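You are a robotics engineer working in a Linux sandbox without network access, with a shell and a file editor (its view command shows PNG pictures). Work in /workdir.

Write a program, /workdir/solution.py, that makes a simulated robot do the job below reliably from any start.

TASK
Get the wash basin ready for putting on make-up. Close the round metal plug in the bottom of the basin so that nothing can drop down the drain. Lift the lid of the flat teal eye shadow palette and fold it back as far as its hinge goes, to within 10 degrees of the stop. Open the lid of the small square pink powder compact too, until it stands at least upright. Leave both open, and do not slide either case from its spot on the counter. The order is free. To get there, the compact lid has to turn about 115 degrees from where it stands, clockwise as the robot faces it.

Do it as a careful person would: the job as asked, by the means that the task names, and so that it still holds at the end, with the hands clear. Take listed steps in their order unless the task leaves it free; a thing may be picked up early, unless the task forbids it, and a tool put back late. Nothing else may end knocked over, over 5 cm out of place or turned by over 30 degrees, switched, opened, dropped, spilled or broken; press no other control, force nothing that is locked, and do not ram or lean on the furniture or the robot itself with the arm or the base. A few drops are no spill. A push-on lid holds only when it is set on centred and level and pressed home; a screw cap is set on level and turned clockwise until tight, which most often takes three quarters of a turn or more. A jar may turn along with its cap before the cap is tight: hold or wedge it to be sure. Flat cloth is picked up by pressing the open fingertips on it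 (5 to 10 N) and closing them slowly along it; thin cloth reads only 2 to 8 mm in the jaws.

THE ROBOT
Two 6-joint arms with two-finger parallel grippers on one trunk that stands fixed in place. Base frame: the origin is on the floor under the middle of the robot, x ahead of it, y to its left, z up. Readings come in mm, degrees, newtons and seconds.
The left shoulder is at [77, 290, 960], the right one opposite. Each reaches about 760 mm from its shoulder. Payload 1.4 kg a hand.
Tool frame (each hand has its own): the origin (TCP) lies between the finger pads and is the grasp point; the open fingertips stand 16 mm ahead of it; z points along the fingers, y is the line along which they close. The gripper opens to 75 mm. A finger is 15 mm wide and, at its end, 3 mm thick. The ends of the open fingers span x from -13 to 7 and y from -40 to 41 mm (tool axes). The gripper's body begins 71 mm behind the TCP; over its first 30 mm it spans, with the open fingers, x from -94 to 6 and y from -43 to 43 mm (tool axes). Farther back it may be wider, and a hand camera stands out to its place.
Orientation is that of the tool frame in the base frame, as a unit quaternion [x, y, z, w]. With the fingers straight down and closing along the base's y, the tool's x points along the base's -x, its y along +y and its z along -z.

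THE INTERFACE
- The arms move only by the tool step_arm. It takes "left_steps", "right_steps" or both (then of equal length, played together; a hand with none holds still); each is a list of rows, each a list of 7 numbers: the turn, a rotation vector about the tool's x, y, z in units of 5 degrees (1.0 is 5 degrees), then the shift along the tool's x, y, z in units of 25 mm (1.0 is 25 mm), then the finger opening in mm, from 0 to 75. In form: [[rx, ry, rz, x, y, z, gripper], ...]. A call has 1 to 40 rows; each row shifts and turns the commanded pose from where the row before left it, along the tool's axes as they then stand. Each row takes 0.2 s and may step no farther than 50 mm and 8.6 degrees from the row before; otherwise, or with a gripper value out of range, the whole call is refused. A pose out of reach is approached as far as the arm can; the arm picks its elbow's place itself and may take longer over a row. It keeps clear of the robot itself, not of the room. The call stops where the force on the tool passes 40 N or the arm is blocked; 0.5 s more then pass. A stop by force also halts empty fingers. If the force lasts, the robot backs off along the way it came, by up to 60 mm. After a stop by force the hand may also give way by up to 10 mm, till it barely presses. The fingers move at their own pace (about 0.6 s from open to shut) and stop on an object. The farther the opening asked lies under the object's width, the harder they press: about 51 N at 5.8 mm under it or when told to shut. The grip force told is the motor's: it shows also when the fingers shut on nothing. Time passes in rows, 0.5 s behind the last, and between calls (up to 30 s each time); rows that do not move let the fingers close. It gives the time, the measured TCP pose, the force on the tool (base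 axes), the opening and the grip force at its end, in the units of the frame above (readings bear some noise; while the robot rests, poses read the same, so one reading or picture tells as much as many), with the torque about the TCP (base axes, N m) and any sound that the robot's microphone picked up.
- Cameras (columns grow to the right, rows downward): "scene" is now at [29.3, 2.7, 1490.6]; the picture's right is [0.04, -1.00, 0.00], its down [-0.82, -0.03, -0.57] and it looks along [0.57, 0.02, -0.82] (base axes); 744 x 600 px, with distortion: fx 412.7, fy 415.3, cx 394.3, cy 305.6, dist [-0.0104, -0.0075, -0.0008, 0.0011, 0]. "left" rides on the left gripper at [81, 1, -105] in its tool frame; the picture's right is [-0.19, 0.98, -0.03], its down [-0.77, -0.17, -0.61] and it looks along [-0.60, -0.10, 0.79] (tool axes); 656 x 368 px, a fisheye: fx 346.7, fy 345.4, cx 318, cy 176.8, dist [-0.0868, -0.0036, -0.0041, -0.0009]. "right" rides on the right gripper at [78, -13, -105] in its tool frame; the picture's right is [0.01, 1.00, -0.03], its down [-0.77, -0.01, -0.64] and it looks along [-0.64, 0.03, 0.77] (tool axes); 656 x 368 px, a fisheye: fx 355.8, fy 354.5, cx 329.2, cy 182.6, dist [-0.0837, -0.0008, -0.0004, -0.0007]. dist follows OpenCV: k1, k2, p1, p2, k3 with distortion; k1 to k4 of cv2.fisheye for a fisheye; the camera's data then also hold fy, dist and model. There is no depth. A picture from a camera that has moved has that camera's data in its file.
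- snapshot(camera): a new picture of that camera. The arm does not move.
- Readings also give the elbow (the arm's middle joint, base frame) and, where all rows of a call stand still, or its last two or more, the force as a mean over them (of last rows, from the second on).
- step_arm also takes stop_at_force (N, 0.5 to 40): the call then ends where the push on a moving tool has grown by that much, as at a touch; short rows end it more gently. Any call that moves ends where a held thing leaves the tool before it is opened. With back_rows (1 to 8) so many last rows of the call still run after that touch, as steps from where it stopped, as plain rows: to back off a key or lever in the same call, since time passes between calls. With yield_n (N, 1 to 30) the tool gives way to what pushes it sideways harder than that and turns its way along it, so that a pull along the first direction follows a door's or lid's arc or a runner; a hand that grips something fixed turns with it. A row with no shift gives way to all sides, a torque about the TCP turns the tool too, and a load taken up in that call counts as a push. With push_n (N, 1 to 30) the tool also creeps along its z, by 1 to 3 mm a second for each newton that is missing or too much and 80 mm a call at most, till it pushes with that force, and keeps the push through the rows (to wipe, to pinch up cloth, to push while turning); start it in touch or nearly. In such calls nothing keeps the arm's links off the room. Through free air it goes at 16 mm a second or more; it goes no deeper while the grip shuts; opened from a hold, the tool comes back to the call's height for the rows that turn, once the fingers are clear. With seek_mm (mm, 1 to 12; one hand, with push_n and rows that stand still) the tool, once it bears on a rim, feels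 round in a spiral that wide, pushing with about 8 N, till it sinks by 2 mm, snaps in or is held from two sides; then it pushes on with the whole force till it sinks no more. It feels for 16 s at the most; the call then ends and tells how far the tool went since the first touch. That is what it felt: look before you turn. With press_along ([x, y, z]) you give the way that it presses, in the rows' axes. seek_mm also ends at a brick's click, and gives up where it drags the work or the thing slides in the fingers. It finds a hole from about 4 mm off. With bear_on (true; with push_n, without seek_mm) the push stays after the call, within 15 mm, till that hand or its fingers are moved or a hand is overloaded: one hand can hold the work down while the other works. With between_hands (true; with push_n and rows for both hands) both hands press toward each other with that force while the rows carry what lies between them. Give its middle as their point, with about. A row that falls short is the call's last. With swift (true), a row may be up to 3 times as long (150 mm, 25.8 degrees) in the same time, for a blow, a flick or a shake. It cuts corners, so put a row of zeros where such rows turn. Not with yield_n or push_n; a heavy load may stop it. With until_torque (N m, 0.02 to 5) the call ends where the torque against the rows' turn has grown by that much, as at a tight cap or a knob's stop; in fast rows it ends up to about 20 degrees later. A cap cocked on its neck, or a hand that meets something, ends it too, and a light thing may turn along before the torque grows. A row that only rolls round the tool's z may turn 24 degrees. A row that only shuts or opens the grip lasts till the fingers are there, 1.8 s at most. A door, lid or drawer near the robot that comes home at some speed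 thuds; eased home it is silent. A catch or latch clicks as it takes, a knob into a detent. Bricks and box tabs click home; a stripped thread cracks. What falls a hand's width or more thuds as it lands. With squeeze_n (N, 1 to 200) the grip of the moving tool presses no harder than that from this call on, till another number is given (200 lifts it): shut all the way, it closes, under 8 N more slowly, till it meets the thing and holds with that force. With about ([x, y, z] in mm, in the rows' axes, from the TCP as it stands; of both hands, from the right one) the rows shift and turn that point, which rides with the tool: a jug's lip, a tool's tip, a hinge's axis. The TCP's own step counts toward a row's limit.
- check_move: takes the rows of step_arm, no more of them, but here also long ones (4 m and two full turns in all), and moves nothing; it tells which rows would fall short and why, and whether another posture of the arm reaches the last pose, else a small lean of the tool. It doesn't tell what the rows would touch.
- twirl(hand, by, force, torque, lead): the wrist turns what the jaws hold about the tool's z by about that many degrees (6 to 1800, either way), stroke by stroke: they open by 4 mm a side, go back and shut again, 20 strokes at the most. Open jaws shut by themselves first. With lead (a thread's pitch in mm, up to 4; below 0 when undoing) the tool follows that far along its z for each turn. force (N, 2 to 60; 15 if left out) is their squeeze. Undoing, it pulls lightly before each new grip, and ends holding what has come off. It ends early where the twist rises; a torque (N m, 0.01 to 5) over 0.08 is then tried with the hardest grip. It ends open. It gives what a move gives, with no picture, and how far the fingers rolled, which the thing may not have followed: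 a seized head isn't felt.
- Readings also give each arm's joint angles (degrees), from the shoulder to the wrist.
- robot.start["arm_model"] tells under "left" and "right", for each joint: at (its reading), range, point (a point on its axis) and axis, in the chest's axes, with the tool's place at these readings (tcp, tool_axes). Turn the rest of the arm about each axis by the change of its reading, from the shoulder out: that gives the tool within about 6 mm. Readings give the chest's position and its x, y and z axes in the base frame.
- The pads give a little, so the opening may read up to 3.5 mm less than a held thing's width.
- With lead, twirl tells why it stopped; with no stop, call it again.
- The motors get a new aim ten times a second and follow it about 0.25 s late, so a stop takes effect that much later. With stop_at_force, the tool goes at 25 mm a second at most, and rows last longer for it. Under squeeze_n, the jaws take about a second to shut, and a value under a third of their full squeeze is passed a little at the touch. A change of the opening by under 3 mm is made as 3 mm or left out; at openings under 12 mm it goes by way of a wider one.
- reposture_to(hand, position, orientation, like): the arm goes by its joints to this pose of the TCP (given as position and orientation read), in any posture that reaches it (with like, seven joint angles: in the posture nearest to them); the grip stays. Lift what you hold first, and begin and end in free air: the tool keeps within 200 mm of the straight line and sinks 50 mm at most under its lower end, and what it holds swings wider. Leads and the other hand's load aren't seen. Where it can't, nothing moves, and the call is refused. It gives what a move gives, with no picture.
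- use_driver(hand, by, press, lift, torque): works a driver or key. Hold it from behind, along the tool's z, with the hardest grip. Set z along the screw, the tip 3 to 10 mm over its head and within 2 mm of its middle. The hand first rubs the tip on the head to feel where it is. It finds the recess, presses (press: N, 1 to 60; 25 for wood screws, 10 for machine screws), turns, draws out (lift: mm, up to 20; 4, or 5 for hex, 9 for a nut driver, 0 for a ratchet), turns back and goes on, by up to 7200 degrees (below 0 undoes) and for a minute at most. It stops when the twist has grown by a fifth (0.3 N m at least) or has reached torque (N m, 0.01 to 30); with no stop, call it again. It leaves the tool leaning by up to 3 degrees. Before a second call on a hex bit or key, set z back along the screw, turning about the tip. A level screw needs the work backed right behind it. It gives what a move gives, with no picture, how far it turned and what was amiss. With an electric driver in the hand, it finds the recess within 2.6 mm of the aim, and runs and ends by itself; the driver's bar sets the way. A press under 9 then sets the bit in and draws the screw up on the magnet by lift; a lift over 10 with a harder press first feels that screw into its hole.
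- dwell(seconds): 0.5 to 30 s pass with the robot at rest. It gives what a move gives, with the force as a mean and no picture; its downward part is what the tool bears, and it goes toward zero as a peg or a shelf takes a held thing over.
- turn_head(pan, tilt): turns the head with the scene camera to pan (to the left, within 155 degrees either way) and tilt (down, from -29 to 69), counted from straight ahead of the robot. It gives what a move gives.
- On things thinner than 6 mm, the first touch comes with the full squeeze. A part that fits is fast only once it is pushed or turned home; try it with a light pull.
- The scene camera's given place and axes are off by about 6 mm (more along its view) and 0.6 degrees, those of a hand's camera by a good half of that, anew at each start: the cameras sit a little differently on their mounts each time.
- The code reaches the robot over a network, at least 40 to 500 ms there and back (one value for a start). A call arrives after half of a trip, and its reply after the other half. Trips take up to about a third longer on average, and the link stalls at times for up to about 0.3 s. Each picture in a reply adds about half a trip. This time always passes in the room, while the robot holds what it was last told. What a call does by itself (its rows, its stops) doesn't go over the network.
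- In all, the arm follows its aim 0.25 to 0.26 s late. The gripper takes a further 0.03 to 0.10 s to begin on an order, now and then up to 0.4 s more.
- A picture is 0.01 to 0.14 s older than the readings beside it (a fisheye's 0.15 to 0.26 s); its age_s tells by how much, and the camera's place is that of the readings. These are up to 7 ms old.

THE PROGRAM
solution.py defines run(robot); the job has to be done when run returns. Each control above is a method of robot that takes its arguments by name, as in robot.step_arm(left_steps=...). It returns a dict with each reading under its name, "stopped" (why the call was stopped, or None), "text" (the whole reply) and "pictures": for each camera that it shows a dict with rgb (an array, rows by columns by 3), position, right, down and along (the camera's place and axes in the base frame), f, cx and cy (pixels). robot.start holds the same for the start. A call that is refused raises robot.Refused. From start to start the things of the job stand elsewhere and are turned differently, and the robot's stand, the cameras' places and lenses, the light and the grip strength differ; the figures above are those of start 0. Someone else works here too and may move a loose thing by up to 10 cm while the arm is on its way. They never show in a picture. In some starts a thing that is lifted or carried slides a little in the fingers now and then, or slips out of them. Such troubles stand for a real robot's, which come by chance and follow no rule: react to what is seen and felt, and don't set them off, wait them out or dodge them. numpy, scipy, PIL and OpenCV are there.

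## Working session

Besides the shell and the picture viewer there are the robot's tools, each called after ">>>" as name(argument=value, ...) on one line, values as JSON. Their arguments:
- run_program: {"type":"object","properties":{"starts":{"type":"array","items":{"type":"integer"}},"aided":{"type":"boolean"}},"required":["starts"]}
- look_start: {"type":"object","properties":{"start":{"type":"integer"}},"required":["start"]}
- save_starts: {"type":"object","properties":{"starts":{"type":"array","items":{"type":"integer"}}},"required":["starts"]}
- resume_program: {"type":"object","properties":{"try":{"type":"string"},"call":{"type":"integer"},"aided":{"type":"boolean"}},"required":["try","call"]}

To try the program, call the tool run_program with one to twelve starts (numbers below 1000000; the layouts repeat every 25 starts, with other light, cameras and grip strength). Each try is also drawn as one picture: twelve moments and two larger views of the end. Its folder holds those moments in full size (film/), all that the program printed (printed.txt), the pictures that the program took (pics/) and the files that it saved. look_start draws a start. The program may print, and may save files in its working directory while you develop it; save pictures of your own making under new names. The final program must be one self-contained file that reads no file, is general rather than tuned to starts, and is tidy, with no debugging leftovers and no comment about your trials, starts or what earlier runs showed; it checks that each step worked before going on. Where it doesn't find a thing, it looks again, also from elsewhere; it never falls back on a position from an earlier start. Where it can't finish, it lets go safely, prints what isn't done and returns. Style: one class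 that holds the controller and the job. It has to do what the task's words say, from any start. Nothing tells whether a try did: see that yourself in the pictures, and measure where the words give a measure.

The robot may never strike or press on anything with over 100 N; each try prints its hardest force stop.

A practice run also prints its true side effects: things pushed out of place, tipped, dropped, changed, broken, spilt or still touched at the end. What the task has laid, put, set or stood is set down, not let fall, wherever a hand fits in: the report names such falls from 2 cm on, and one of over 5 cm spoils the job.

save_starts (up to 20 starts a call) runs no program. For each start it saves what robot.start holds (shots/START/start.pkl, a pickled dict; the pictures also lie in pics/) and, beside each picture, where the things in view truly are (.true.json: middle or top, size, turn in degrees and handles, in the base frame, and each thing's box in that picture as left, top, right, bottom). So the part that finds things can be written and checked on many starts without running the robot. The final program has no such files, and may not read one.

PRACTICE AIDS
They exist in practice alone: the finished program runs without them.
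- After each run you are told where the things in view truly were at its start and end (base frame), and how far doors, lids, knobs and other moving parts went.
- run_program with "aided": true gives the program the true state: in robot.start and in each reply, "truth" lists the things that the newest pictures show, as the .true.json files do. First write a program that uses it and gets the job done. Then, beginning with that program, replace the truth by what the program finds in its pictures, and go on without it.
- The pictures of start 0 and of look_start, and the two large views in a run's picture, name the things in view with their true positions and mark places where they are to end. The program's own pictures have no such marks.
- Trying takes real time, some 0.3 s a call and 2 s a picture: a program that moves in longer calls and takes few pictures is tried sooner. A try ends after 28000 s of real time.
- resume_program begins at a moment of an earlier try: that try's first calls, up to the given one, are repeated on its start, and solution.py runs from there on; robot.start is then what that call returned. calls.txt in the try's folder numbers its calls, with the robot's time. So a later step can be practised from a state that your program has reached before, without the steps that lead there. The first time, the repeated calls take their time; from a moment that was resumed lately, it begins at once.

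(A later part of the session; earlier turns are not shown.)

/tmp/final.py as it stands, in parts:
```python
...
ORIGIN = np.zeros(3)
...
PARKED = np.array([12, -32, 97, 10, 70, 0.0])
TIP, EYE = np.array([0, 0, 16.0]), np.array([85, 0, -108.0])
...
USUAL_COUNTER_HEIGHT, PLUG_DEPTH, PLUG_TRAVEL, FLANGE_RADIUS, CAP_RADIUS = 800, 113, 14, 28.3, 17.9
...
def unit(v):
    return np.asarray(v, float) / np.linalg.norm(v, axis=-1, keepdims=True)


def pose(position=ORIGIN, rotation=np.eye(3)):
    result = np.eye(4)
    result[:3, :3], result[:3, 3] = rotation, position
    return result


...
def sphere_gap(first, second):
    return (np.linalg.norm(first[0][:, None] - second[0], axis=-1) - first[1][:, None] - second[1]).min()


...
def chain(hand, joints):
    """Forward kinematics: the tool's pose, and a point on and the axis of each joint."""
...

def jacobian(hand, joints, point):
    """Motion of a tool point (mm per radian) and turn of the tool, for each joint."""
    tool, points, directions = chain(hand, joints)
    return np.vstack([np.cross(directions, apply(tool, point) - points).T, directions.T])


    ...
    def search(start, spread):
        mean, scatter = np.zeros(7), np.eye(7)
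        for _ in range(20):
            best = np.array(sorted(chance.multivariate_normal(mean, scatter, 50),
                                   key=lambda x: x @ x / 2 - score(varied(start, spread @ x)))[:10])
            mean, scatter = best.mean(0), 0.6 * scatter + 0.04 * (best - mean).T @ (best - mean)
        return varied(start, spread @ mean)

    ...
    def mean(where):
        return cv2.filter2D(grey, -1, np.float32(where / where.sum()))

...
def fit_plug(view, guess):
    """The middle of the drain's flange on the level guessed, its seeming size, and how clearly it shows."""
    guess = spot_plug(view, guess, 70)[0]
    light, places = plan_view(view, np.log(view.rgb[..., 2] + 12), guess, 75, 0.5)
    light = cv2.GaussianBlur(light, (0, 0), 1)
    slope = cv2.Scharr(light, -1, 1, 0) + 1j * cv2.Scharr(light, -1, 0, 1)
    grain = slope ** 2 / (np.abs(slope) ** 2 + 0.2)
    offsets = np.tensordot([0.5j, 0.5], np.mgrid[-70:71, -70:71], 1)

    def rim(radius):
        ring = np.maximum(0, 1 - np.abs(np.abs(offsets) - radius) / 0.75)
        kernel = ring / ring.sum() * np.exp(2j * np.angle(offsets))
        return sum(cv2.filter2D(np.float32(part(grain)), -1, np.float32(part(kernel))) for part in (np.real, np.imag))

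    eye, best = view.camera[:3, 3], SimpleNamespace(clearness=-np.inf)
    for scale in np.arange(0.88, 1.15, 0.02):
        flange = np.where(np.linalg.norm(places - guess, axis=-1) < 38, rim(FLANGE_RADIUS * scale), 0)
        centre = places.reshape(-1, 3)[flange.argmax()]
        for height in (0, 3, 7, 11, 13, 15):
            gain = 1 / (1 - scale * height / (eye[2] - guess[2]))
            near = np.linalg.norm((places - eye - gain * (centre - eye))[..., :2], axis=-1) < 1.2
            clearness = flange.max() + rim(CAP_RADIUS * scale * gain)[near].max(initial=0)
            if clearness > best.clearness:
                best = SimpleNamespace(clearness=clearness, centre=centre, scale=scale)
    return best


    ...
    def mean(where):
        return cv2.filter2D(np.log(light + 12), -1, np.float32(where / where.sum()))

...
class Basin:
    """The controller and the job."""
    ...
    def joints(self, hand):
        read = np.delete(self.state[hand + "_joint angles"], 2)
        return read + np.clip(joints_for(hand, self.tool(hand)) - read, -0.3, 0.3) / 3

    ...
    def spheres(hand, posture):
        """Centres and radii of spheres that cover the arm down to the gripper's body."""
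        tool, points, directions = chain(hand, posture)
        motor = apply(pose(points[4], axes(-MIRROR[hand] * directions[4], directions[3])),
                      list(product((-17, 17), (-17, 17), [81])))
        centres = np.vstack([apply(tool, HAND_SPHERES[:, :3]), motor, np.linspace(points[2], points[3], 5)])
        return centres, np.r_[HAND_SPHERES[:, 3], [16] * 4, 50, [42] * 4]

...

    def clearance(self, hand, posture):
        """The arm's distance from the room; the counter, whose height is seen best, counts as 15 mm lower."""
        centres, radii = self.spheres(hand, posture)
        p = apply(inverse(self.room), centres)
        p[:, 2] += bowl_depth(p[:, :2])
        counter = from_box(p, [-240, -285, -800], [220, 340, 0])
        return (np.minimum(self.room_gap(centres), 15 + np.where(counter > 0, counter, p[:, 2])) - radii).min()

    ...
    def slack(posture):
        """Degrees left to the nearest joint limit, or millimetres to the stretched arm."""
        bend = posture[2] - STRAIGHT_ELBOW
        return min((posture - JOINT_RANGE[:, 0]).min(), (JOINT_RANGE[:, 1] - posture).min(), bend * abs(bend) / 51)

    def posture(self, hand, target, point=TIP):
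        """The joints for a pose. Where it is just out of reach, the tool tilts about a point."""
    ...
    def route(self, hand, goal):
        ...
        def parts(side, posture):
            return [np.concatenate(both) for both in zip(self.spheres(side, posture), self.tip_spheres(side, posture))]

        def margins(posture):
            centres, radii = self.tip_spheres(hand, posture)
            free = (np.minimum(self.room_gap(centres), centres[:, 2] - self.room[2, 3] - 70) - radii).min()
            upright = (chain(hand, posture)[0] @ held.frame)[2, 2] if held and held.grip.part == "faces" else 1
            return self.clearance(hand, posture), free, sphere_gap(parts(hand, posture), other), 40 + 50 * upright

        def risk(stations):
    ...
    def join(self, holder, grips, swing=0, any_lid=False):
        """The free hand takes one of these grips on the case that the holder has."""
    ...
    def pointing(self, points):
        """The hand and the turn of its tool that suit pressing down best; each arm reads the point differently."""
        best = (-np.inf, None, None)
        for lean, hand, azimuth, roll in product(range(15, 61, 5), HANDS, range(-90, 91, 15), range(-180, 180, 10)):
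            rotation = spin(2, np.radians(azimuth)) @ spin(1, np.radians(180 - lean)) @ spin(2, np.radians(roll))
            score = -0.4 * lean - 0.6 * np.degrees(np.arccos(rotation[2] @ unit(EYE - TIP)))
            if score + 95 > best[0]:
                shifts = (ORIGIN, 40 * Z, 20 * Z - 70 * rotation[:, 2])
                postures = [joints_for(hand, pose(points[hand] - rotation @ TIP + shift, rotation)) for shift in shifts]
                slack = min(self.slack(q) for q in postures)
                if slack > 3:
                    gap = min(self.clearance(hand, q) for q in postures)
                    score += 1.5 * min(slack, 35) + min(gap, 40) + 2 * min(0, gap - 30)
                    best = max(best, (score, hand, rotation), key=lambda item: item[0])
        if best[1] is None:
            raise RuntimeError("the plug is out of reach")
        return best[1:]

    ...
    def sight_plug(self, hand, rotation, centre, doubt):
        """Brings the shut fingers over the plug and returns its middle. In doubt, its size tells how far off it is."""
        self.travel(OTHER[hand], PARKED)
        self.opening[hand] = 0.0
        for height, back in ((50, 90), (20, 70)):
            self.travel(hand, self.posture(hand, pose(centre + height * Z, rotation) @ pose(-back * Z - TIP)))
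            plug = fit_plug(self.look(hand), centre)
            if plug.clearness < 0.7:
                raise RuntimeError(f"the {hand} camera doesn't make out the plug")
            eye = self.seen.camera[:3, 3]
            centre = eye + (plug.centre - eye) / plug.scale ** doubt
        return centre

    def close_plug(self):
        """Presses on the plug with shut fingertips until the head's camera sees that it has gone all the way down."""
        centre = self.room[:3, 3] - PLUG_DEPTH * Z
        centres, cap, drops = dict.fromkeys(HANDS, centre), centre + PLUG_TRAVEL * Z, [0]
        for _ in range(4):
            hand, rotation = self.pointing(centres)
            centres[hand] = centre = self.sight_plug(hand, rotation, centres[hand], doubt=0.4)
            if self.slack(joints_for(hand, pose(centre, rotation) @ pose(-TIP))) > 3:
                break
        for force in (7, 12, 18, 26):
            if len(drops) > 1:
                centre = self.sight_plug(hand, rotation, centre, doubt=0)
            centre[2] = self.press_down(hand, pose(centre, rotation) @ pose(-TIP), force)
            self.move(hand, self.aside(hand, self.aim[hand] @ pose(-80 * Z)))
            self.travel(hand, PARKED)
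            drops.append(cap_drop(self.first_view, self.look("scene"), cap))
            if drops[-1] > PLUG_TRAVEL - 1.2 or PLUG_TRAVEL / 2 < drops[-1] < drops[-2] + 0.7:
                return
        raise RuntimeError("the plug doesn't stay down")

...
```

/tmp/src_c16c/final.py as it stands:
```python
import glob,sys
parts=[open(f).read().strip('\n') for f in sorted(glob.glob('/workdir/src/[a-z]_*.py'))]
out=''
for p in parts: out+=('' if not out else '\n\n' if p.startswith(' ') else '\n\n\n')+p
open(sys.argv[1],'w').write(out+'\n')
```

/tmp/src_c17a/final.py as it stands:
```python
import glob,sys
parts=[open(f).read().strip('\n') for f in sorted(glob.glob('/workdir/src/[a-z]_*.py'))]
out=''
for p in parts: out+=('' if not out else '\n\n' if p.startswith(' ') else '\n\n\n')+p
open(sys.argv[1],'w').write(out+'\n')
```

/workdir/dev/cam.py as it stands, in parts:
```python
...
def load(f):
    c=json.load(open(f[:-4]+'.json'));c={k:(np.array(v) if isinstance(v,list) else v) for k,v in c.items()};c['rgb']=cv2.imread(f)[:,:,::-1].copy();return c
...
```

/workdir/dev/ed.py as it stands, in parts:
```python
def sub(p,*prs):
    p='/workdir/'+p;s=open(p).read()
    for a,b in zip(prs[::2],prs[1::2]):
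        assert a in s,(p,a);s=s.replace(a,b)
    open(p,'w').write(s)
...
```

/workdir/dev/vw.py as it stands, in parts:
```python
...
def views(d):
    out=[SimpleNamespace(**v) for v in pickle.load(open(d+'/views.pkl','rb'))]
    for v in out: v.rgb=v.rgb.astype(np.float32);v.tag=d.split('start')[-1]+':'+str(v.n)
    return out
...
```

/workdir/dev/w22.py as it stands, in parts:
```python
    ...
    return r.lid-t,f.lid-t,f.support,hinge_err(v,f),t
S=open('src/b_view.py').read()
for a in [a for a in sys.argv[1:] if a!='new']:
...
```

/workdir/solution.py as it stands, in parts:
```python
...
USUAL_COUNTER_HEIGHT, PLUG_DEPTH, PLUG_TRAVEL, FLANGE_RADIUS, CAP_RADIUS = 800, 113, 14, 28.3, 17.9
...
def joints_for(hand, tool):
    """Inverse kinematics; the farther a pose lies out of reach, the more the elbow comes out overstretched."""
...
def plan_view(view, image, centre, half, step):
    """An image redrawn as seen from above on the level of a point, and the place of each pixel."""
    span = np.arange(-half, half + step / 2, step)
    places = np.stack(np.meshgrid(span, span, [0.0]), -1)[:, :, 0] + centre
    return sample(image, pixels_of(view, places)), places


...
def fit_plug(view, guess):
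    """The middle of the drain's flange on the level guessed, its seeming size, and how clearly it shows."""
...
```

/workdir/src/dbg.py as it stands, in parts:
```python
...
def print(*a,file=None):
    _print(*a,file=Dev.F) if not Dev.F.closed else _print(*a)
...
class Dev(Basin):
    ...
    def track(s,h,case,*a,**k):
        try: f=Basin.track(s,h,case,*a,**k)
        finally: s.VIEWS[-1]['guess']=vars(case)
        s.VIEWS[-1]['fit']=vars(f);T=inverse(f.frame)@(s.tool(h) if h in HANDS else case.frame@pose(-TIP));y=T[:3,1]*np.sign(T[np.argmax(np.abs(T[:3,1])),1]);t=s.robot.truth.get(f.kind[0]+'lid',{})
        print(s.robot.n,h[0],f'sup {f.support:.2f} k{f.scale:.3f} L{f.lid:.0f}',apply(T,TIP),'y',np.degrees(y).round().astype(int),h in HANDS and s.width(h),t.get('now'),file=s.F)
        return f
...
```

```bash
cd /workdir; cat > /tmp/t2.py <<'E'
import glob,re,numpy as np
np.set_printoptions(precision=2,suppress=True,linewidth=200)
rows=[]
for f in sorted(glob.glob('runs/*/track.txt')):
    n=int(f.split('/')[1][:3])
    if n<83: continue
    t=open(f).read()
    m=re.search(r'ROOM \[(.*?)\]',t);p=re.search(r'PRESS (\w+) 7 aim \[(.*?)\] level (\d+)\nDROP ([\d.]+)',t)
    if not(m and p) or float(p[4])<12.5: continue
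    e=np.array(m[1].split(),float);a=np.array(p[2].split(),float);sh=np.array([60,300 if p[1]=='left' else -300])
    rows.append((n,int(f.split('start')[1].split('/')[0]),np.linalg.norm(a[:2]-sh),687-e[2],a[2],float(p[3])))
r=np.array(rows);print(len(r));r=r[np.argsort(r[:,2])];print(r[-22:].round())
print('mean level-aim',(r[:,5]-r[:,4]).mean(),(r[:,5]-r[:,4]).std(),'level',r[:,5].mean(),r[:,5].std())
A=np.c_[np.ones(len(r)),r[:,2]-600,r[:,4]-687];x=np.linalg.lstsq(A,r[:,5]-687,rcond=None)[0];print(x,(A@x-r[:,5]+687).std())
A=np.c_[np.ones(len(r)),r[:,2]-600];x=np.linalg.lstsq(A,r[:,5]-r[:,3],rcond=None)[0];print('vs true',x,(A@x-r[:,5]+r[:,3]).std())
E
python /tmp/t2.py
```

```text
75
[[ 83.  37. 640. 686. 681. 685.]
 [106. 219. 643. 680. 694. 694.]
 [ 83.  44. 644. 680. 692. 693.]
 [115. 314. 645. 696. 705. 711.]
 [ 94. 114. 647. 696. 708. 719.]
 [ 93. 114. 648. 696. 706. 720.]
 [ 94. 139. 648. 696. 709. 720.]
 [115. 302. 649. 695. 708. 706.]
 [ 90.  52. 652. 695. 704. 707.]
 [105. 230. 653. 685. 690. 694.]
 [ 92. 105. 653. 685. 694. 693.]
 [ 94. 130. 655. 685. 694. 694.]
 [ 94. 124. 656. 690. 698. 700.]
 [ 92. 102. 656. 695. 687. 704.]
 [106. 224. 657. 690. 698. 700.]
 [ 93. 123. 690. 693. 692. 694.]
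 [ 83.  73. 690. 693. 694. 695.]
 [ 92. 103. 691. 679. 702. 707.]
 [106. 223. 692. 693. 692. 697.]
 [ 94. 148. 699. 693. 681. 688.]
 [106. 203. 706. 679. 674. 700.]
 [ 83.  28. 709. 679. 675. 702.]]
mean level-aim 2.570666666666666 5.4148135907178006 level 694.56 8.425738345490362
[3.92 0.04 0.81] 4.659750016240415
vs true [6.96 0.04] 6.48804960423686
```

```bash
cd /workdir; cat > /tmp/t3.py <<'E'
import pickle,sys,time
sys.path.insert(0,'/workdir')
from solution import *
np.set_printoptions(precision=1,suppress=True,linewidth=200)
V=pickle.load(open('/workdir/runs/115_start303/views.pkl','rb'))
V=[v for v in V if 17<v['n']<94 and v['name']!='scene']
print(V[0]['truth'].get('basin stopper'))
tiles=[]
for v in V[:6]+V[-4:]:
    w=SimpleNamespace(**v);w.rgb=v['rgb'].astype(np.float32)
    f=fit_plug(w,np.array([712,-36,687.]));eye=w.camera[:3,3]
    print(v['n'],v['name'],'eye',eye,'c',f.centre,'k %.2f cl %.2f'%(f.scale,f.clearness),'full',eye+(f.centre-eye)/f.scale,'at700',eye+(f.centre-eye)*(700-eye[2])/(687-eye[2]),joints_for(v['name'],v['tools'][v['name']]))
    im=np.dstack([plan_view(w,w.rgb[...,i],f.centre,50,0.4)[0] for i in (2,1,0)]).clip(0,255).astype(np.uint8).copy()
    c=im.shape[0]//2;cv2.circle(im,(c,c),int(FLANGE_RADIUS*f.scale/0.4),(0,0,255),1);tiles.append(im)
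cv2.imwrite('/workdir/dev/t.png',np.vstack([np.hstack(tiles[:5]),np.hstack(tiles[5:])]))
E
python /tmp/t3.py
```

```text
{'name': 'basin stopper', 'centre': [691.0, -33.0, 695.0], 'moves': 'slides', 'axis': [0.0, 0.0, 1.0], 'now': 14.0, 'shut_open': [0.0, 14.0], 'n': 21}
21 right eye [524.3  12.7 915.1] c [709.  -24.5 687. ] k 0.90 cl 1.28 full [729.5 -28.6 661.7] at700 [698.5 -22.4 700. ] [21.3 53.5 71.4 19.8 93.5 95.1]
23 right eye [577.8  21.7 859.4] c [710.5 -30.  687. ] k 0.90 cl 1.32 full [725.2 -35.7 667.8] at700 [700.5 -26.1 700. ] [20.2 74.5 43.2 26.7 93.  94.4]
26 left eye [509.1 -68.6 899.9] c [716.  -42.5 687. ] k 1.02 cl 1.19 full [711.9 -43.  691.2] at700 [703.4 -44.1 700. ] [28.1 55.2 72.1 12.5 97.9 99.6]
28 left eye [563.8 -83.5 853.2] c [716.5 -40.  687. ] k 0.94 cl 1.20 full [726.2 -37.2 676.4] at700 [704.6 -43.4 700. ] [26.9 76.7 40.1 23.2 97.7 99. ]
31 right eye [536.5  40.5 848.7] c [708.5 -29.  687. ] k 0.88 cl 1.25 full [732.  -38.5 665. ] at700 [694.7 -23.4 700. ] [ 25.6  57.9  80.1  -5.  108.8  96.8]
33 right eye [558.1  43.3 802. ] c [718.5 -37.  687. ] k 0.88 cl 1.07 full [740.4 -48.  671.3] at700 [700.4 -27.9 700. ] [ 24.9  68.5  70.3  -6.  108.7  96.6]
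67 left eye [641.8 151.  853.9] c [705.  -74.5 687. ] k 1.12 cl 0.91 full [698.2 -50.3 704.9] at700 [700.1 -56.9 700. ] [ 23.7  60.   84.6 -24.   71.6 -90.8]
69 left eye [641.6 114.  819.6] c [698.5 -75.5 687. ] k 1.14 cl 0.97 full [691.5 -52.2 703.3] at700 [692.9 -56.9 700. ] [ 27.4  68.2  76.7 -24.4  74.8 -89.2]
80 left eye [621.6 131.5 891.3] c [713. -74. 687.] k 1.14 cl 1.14 full [701.8 -48.8 712.1] at700 [707.2 -60.9 700. ] [ 26.7  52.8  88.1 -19.2  74.3 -89.5]
82 left eye [633.8 141.7 851.8] c [708. -73. 687.] k 1.14 cl 0.98 full [698.9 -46.6 707.2] at700 [702.2 -56.1 700. ] [ 25.1  59.7  85.3 -23.5  73.  -90.3]
```

View /workdir/dev/t.png

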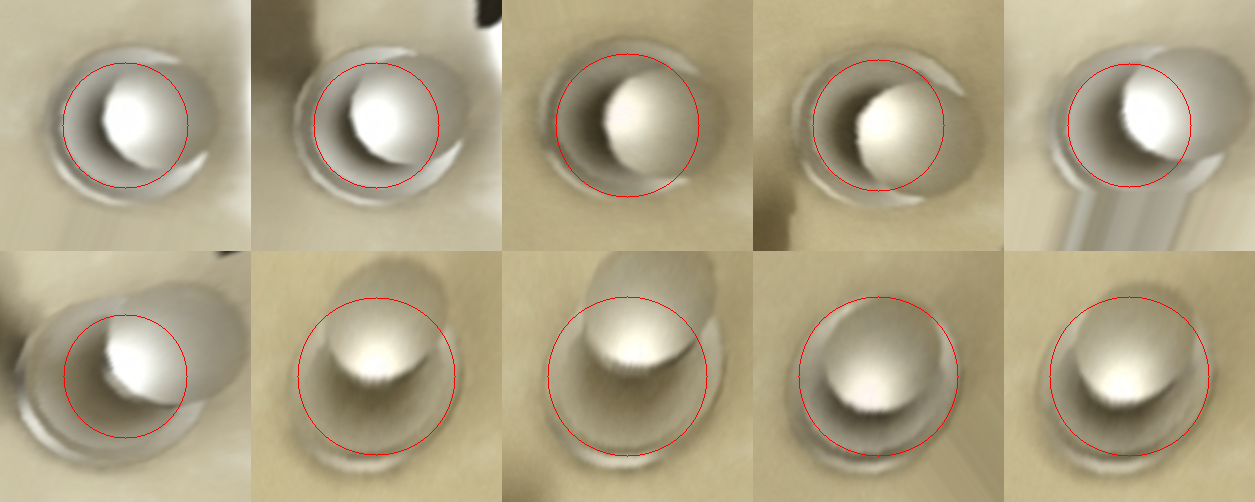

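```bash
cd /workdir; cp solution.py /tmp/old_solution.py; python - <<'E'
exec(open('dev/ed.py').read())
sub('src/b_view.py',"np.mgrid[-70:71, -70:71]","np.mgrid[-78:79, -78:79]","np.arange(0.88, 1.15, 0.02)","np.arange(0.88, 1.31, 0.02)")
E
python src/final.py /workdir/solution.py; nproc
cat > /tmp/t4.py <<'E'
import pickle,sys,time,glob,re
sys.path.insert(0,'/workdir');sys.path.insert(0,'/tmp')
from solution import *
import old_solution as O
from multiprocessing import Pool
np.set_printoptions(precision=0,suppress=True,linewidth=200)
def one(d):
    cv2.setNumThreads(1)
    out=[]
    try:
        V=pickle.load(open(d+'/views.pkl','rb'));M=pickle.load(open(d+'/log.pkl','rb'))['marks']
    except Exception: return ''
    if 'plug' not in M: return ''
    room=pickle.loads(M['plug'][1])['room'];t=open(d+'/track.txt').read();n0=int(re.search(r'MARK plug (\d+)',t)[1]);lv=re.search(r'level (\d+)',t)
    V=[v for v in V if v['n']>n0 and v['name']!='scene'][:2]
    for F in (O.fit_plug,fit_plug):
        c=room[:3,3]-113*Z
        for v in V:
            w=SimpleNamespace(**v);w.rgb=v['rgb'].astype(np.float32)
            f=F(w,c);eye=w.camera[:3,3];c=eye+(f.centre-eye)/f.scale**0.4;out.append('%.2f/%.2f'%(f.scale,f.clearness))
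        out.append(str(c)+' %.0f |'%(eye+(f.centre-eye)/f.scale)[2])
    return d[5:]+' '+' '.join(out)+' '+(lv[1] if lv else '')
with Pool(4) as p:
    for l in p.imap(one,sorted(glob.glob('runs/115_*')+glob.glob('runs/106_*')+glob.glob('runs/083_start28')+glob.glob('runs/092_start103'))):
        if l: print(l)
E
time python /tmp/t4.py
```

```text
2
115_start300 1.02/1.63 1.00/1.58 [ 586. -121.  689.] 689 | 1.02/1.63 1.00/1.58 [ 586. -121.  689.] 689 | 687
115_start302 1.10/1.64 1.06/1.59 [704. 195. 701.] 708 | 1.10/1.64 1.06/1.59 [704. 195. 701.] 708 | 706
115_start303 0.90/1.28 0.94/1.29 [721. -34. 673.] 666 | 0.90/1.28 0.94/1.29 [721. -34. 673.] 666 | 728
115_start312 0.98/1.63 0.98/1.57 [626.   3. 683.] 681 | 0.98/1.63 0.98/1.57 [626.   3. 683.] 681 | 685
115_start313 1.08/1.60 1.06/1.67 [590. -48. 699.] 706 | 1.08/1.60 1.06/1.67 [590. -48. 699.] 706 | 698
115_start314 1.12/1.37 1.14/1.59 [620. -35. 708.] 723 | 1.18/1.43 1.10/1.60 [619. -34. 710.] 721 | 711
115_start315 0.96/1.32 0.96/1.28 [ 631. -113.  681.] 677 | 0.96/1.32 0.96/1.28 [ 631. -113.  681.] 677 | 687
115_start316 1.00/0.87 1.04/1.39 [576. -74. 690.] 694 | 1.00/0.87 1.04/1.39 [576. -74. 690.] 694 | 694
115_start317 1.04/1.56 0.96/1.33 [496. 397. 688.] 682 | 1.04/1.56 0.96/1.33 [496. 397. 688.] 682 | 691
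115_start318 1.04/1.53 1.02/1.41 [551. -20. 692.] 694 | 1.04/1.53 1.02/1.41 [551. -20. 692.] 694 | 696
115_start319 1.04/1.68 1.02/1.60 [612. -23. 693.] 695 | 1.04/1.68 1.02/1.60 [612. -23. 693.] 695 | 691
115_start320 0.94/1.36 0.96/1.45 [551. -89. 678.] 673 | 0.94/1.36 0.96/1.45 [551. -89. 678.] 673 | 678
real	0m45.128s
user	1m26.242s
sys	0m2.275s
```

```bash
cd /workdir; cat > /tmp/t5.py <<'E'
import pickle,sys,time,glob,re
sys.path.insert(0,'/workdir');sys.path.insert(0,'/tmp')
from solution import *
np.set_printoptions(precision=0,suppress=True,linewidth=200)
tiles=[]
for d in sorted(glob.glob('runs/115_*')):
    V=pickle.load(open(d+'/views.pkl','rb'));t=open(d+'/track.txt').read();n0=int(re.search(r'MARK plug (\d+)',t)[1])
    c=np.array(re.search(r'SIGHT \w+ \[(.*?)\]',t)[1].split(),float)
    v=[v for v in V if v['n']>n0 and v['name']!='scene'][1]
    w=SimpleNamespace(**v);w.rgb=v['rgb'].astype(np.float32);f=fit_plug(w,c)
    im=np.dstack([plan_view(w,w.rgb[...,i],f.centre,50,0.4)[0] for i in (2,1,0)]).clip(0,255).astype(np.uint8).copy()
    m=im.shape[0]//2
    for a in range(0,360,30): cv2.ellipse(im,(m,m),(int(FLANGE_RADIUS*f.scale/0.4),)*2,0,a,a+6,(0,0,255),1)
    cv2.putText(im,d[-3:],(4,16),0,0.5,(0,0,0));tiles.append(im)
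cv2.imwrite('/workdir/dev/t.png',np.vstack([np.hstack(tiles[:6]),np.hstack(tiles[6:])]))
E
python /tmp/t5.py
```

```text
(no output)
```

View /workdir/dev/t.png

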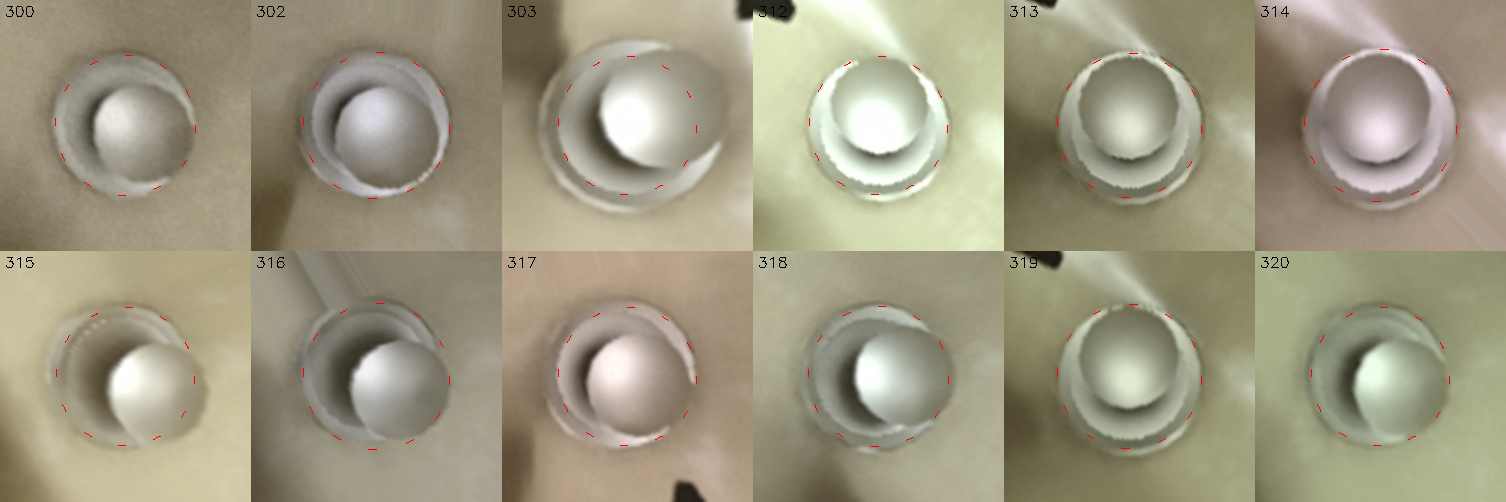

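```bash
cd /workdir; cat > /tmp/t6.py <<'E'
import pickle,sys,time,glob,re
sys.path.insert(0,'/workdir');sys.path.insert(0,'/tmp')
from solution import *
np.set_printoptions(precision=0,suppress=True,linewidth=250)
S=[]
for d in sorted(glob.glob('runs/115_*')):
    V=pickle.load(open(d+'/views.pkl','rb'));t=open(d+'/track.txt').read();n0=int(re.search(r'MARK plug (\d+)',t)[1])
    room=pickle.loads(pickle.load(open(d+'/log.pkl','rb'))['marks']['plug'][1])['room']
    V=[v for v in V if v['n']>n0 and v['name']!='scene']
    for k in ((0,2,4) if d.endswith('303') else (0,)):
        S.append((d[-3:],room,int(re.search(r'level (\d+)',t)[1]),V[k:k+2]))
pickle.dump(S,open('/tmp/plugs.pkl','wb'))
print('   ',np.arange(70,132,2))
for name,room,lv,V in S:
    c=room[:3,3]-113*Z
    w=SimpleNamespace(**V[0]);w.rgb=w.rgb.astype(np.float32);f=fit_plug(w,c)
    light, places = plan_view(w, np.log(w.rgb[..., 2] + 12), f.centre, 45, 0.5)
    light = cv2.GaussianBlur(light, (0, 0), 1)
    slope = cv2.Scharr(light, -1, 1, 0) + 1j * cv2.Scharr(light, -1, 0, 1)
    grain = slope ** 2 / (np.abs(slope) ** 2 + 0.2)
    offsets = np.tensordot([0.5j, 0.5], np.mgrid[-78:79, -78:79], 1)
    def rim(radius):
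        ring = np.maximum(0, 1 - np.abs(np.abs(offsets) - radius) / 0.75)
        kernel = ring / ring.sum() * np.exp(2j * np.angle(offsets))
        return sum(cv2.filter2D(np.float32(part(grain)), -1, np.float32(part(kernel))) for part in (np.real, np.imag))
    near=np.linalg.norm(places-f.centre,axis=-1)<1.5
    print(name,np.array([rim(FLANGE_RADIUS*s/100)[near].max()*100 for s in range(70,132,2)]).astype(int).tolist(),round(f.scale,2))
E
python /tmp/t6.py
```

```text
    [ 70  72  74  76  78  80  82  84  86  88  90  92  94  96  98 100 102 104 106 108 110 112 114 116 118 120 122 124 126 128 130]
300 [44, 44, 45, 43, 38, 39, 44, 45, 47, 49, 49, 52, 57, 71, 76, 80, 82, 75, 70, 54, 51, 38, 27, 26, 23, 20, 16, 15, 14, 14, 13] 1.02
302 [60, 61, 59, 57, 59, 58, 55, 55, 57, 59, 65, 61, 58, 60, 67, 68, 68, 74, 75, 77, 76, 69, 56, 60, 52, 38, 30, 28, 22, 19, 18] 1.1
303 [62, 60, 58, 56, 52, 47, 50, 55, 59, 61, 62, 59, 51, 48, 45, 47, 50, 53, 55, 58, 54, 51, 51, 49, 45, 36, 33, 30, 24, 26, 27] 0.9
303 [63, 63, 62, 60, 56, 54, 50, 46, 42, 37, 34, 33, 35, 41, 47, 53, 57, 54, 49, 44, 39, 41, 42, 44, 42, 39, 38, 35, 34, 34, 31] 1.02
303 [60, 59, 57, 55, 52, 49, 52, 57, 58, 59, 59, 57, 49, 39, 43, 41, 40, 41, 41, 38, 37, 34, 32, 28, 26, 25, 19, 15, 16, 17, 17] 0.88
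312 [56, 50, 44, 52, 61, 71, 71, 71, 73, 72, 67, 71, 75, 80, 76, 68, 65, 59, 55, 53, 45, 36, 27, 23, 22, 21, 20, 18, 17, 14, 10] 0.98
313 [61, 58, 55, 55, 53, 52, 54, 54, 52, 60, 66, 62, 55, 59, 64, 63, 63, 76, 81, 77, 68, 62, 55, 56, 47, 44, 42, 36, 30, 29, 27] 1.08
314 [59, 60, 59, 58, 57, 54, 53, 52, 51, 51, 49, 47, 50, 59, 60, 59, 65, 65, 62, 60, 64, 71, 73, 70, 66, 61, 54, 48, 47, 44, 42] 1.18
315 [53, 48, 42, 39, 38, 34, 34, 32, 39, 43, 40, 53, 56, 58, 56, 56, 55, 51, 47, 38, 30, 23, 17, 10, 9, 9, 9, 9, 8, 6, 5] 0.96
316 [17, 17, 18, 19, 20, 23, 26, 28, 27, 23, 24, 32, 36, 36, 38, 38, 39, 38, 30, 27, 26, 21, 16, 17, 16, 12, 9, 9, 9, 9, 8] 1.0
317 [58, 59, 58, 60, 60, 58, 57, 59, 66, 63, 61, 66, 70, 67, 69, 73, 74, 73, 67, 60, 58, 56, 39, 30, 26, 22, 18, 15, 16, 17, 18] 1.04
318 [58, 54, 51, 50, 51, 53, 56, 60, 66, 65, 56, 59, 59, 60, 59, 63, 72, 70, 59, 57, 53, 45, 36, 27, 24, 18, 15, 15, 17, 18, 18] 1.04
319 [61, 60, 58, 57, 58, 57, 55, 68, 72, 69, 68, 72, 75, 74, 72, 79, 80, 79, 68, 62, 55, 52, 42, 38, 34, 31, 27, 22, 22, 21, 19] 1.04
320 [38, 36, 34, 33, 33, 33, 34, 37, 45, 48, 49, 55, 55, 52, 43, 39, 32, 26, 22, 21, 18, 12, 9, 9, 8, 7, 5, 5, 4, 3, 2] 0.94
```

```bash
cd /workdir; python - <<'E'
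exec(open('dev/ed.py').read())
sub('src/b_view.py',"np.mgrid[-78:79, -78:79]","np.mgrid[-82:83, -82:83]","np.arange(0.88, 1.31, 0.02)","np.arange(0.88, 1.21, 0.02)",
"""        centre = places.reshape(-1, 3)[flange.argmax()]
""","""        centre = places.reshape(-1, 3)[flange.argmax()]
        beyond = rim(1.16 * FLANGE_RADIUS * scale).flat[flange.argmax()]  # the true rim is the outermost ring
""",
"clearness = flange.max() + rim(CAP_RADIUS","clearness = flange.max() - beyond + rim(CAP_RADIUS")
E
python src/final.py /workdir/solution.py
cat > /tmp/t7.py <<'E'
import pickle,sys
sys.path.insert(0,'/workdir')
from solution import *
from multiprocessing import Pool
np.set_printoptions(precision=0,suppress=True,linewidth=250)
def one(s):
    cv2.setNumThreads(1)
    name,room,lv,V=s;c=room[:3,3]-113*Z;out=[]
    for v in V:
        w=SimpleNamespace(**v);w.rgb=v['rgb'].astype(np.float32)
        f=fit_plug(w,c);eye=w.camera[:3,3];c=eye+(f.centre-eye)/f.scale**0.4;out.append('%.2f/%.2f (%.0f)'%(f.scale,f.clearness,(eye+(f.centre-eye)/f.scale)[2]))
    return name,*out,c,lv
with Pool(2) as p:
    for l in p.imap(one,pickle.load(open('/tmp/plugs.pkl','rb'))): print(*l)
E
python /tmp/t7.py
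```

```text
300 1.02/1.51 (692) 1.00/1.44 (689) [ 586. -121.  689.] 687
302 1.10/1.50 (710) 1.06/1.43 (708) [704. 195. 701.] 706
303 1.16/1.03 (718) 1.06/1.10 (709) [697. -25. 704.] 728
303 1.12/0.99 (710) 1.18/0.96 (720) [701. -41. 706.] 728
303 1.08/0.99 (699) 1.20/0.88 (710) [694. -25. 700.] 728
312 0.98/1.47 (682) 0.98/1.41 (681) [626.   3. 683.] 685
313 1.08/1.34 (706) 1.06/1.47 (706) [590. -48. 699.] 698
314 1.18/1.21 (725) 1.10/1.42 (721) [619. -34. 710.] 711
315 0.98/1.22 (683) 1.02/1.10 (689) [ 629. -114.  687.] 687
316 1.00/0.76 (687) 1.06/1.36 (697) [575. -74. 691.] 694
317 1.04/1.45 (697) 1.02/1.18 (695) [491. 395. 693.] 691
318 1.04/1.45 (696) 1.02/1.38 (694) [551. -20. 692.] 696
319 1.04/1.49 (697) 1.02/1.39 (695) [612. -23. 693.] 691
320 0.94/1.27 (671) 0.96/1.34 (673) [551. -89. 678.] 678
```

```bash
cd /workdir; python - <<'E'
exec(open('dev/ed.py').read())
sub('src/c_robot.py',
'''    def clearance(self, hand, posture):
        """The arm's distance from the room; the counter, whose height is seen best, counts as 15 mm lower."""
        centres, radii = self.spheres(hand, posture)
''','''    def clearance(self, hand, posture, misread=ORIGIN):
        """The arm's distance from the room; the counter, whose height is seen best, counts as 15 mm lower."""
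        centres, radii = self.spheres(hand, posture)
        centres = centres - misread
''',
'''            return self.clearance(hand, posture), free, sphere_gap(parts(hand, posture), other), 40 + 50 * upright
''','''            apart = sphere_gap(parts(hand, posture), other)
            return self.clearance(hand, posture), free, apart, 40 + 50 * upright, outreach(hand, posture) - 40
''')
sub('src/a_head.py','''def jacobian(hand, joints, point):
''','''def outreach(hand, joints):
    """How far the wrist is ahead of the first joint's axis; near that axis a pose no longer settles the joints."""
    points = chain(hand, joints)[1]
    return (points[4] - points[0]) @ unit(points[1] - points[0])


def jacobian(hand, joints, point):
''')
sub('src/f_plug.py',"        best = (-np.inf, None, None)\n","        best, plug = (-np.inf, None, None), self.room[:3, 3] - PLUG_DEPTH * Z\n",
"self.clearance(hand, q) for q in postures","self.clearance(hand, q, points[hand] - plug) for q in postures",
"plug.clearness < 0.7","plug.clearness < 0.55")
E
python src/final.py /workdir/solution.py; python dev/lint.py solution.py; awk 'length>120' solution.py
cat > /tmp/t1.py <<'E'
import pickle,sys,time
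sys.path.insert(0,'/workdir')
from solution import *
np.set_printoptions(precision=1,suppress=True,linewidth=200)
b=Basin.__new__(Basin)
b.__dict__.update(pickle.loads(pickle.load(open('/workdir/runs/115_start303/log.pkl','rb'))['marks']['plug'][1]))
c=b.room[:3,3]-113*Z
for pts in (dict(left=c,right=c),dict(left=c,right=np.array([697,-25,704.])),dict(left=np.array([701,-41,706.]),right=np.array([697,-25,704.]))):
    h,R=b.pointing(pts);q=joints_for(h,pose([697,-25,704.],R)@pose(-TIP));print(h,R[:,2]*100,b.slack(q),b.clearance(h,q,np.array([697,-25,704.])-c))
print(outreach('left',PARKED),outreach('left',np.array([-16,-55,101,10,77,27.])))
import glob
o=[]
for d in sorted(glob.glob('/workdir/runs/115_*')):
    L=pickle.load(open(d+'/log.pkl','rb'))['log'];o.append(round(min(outreach(l['h'],l['q']) for l in L)))
print(o)
E
python /tmp/t1.py
```

```text
undefined: set() unused: set()
right [ 55.4  14.8 -81.9] -8.563370995808501 1.9461328901995216
left [ 62.1 -16.6 -76.6] -12.508542982400824 -7.410076008109158
right [ 64.3   0.  -76.6] 4.100678777256584 6.068687508716465
148.26813750736227 -0.34861046779104843
[130, 128, 129, 120, 128, 129, 117, 127, 129, 118, -49, 114]
```

```bash
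cd /workdir; python - <<'E'
exec(open('dev/ed.py').read())
sub('src/f_plug.py',"""pose(centre, rotation) @ pose(-TIP))) > 3:
                break
""","""pose(centre, rotation) @ pose(-TIP))) > -13:
                break  # a little more tilt makes up for so much
""")
E
python src/final.py /workdir/solution.py; python dev/lint.py solution.py; awk 'length>120' solution.py
cat > /tmp/t1.py <<'E'
import pickle,sys,time
sys.path.insert(0,'/workdir')
from solution import *
np.set_printoptions(precision=1,suppress=True,linewidth=200)
b=Basin.__new__(Basin)
b.__dict__.update(pickle.loads(pickle.load(open('/workdir/runs/115_start303/log.pkl','rb'))['marks']['plug'][1]))
c=b.room[:3,3]-113*Z
h,R=b.pointing(dict(left=c,right=c))
for p in (np.array([697,-25,704.]),np.array([702,-25,704.])):
  print(b.slack(joints_for(h,pose(p,R)@pose(-TIP))))
  for z in (40,8,-16,-40):
    q=b.posture(h,pose(p+z*Z,R)@pose(-TIP));print(z,chain(h,q)[0][:3,2]*100,round(b.slack(q)),round(b.clearance(h,q,p-c)))
E
python /tmp/t1.py; cp -r src /tmp/src_c18a
```

```text
undefined: set() unused: set()
-8.563370995808501
40 [ 59.5  15.3 -78.9] 4 40
8 [ 60.4  14.8 -78.3] 4 13
-16 [ 61.6  14.3 -77.4] 4 -12
-40 [ 63.4  13.8 -76. ] 4 -38
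-13.706485697453259
40 [ 61.3  15.3 -77.5] 4 43
8 [ 62.3  14.7 -76.9] 4 11
-16 [ 63.6  14.2 -75.9] 4 -15
-40 [ 65.5  13.7 -74.3] 3 -41
```

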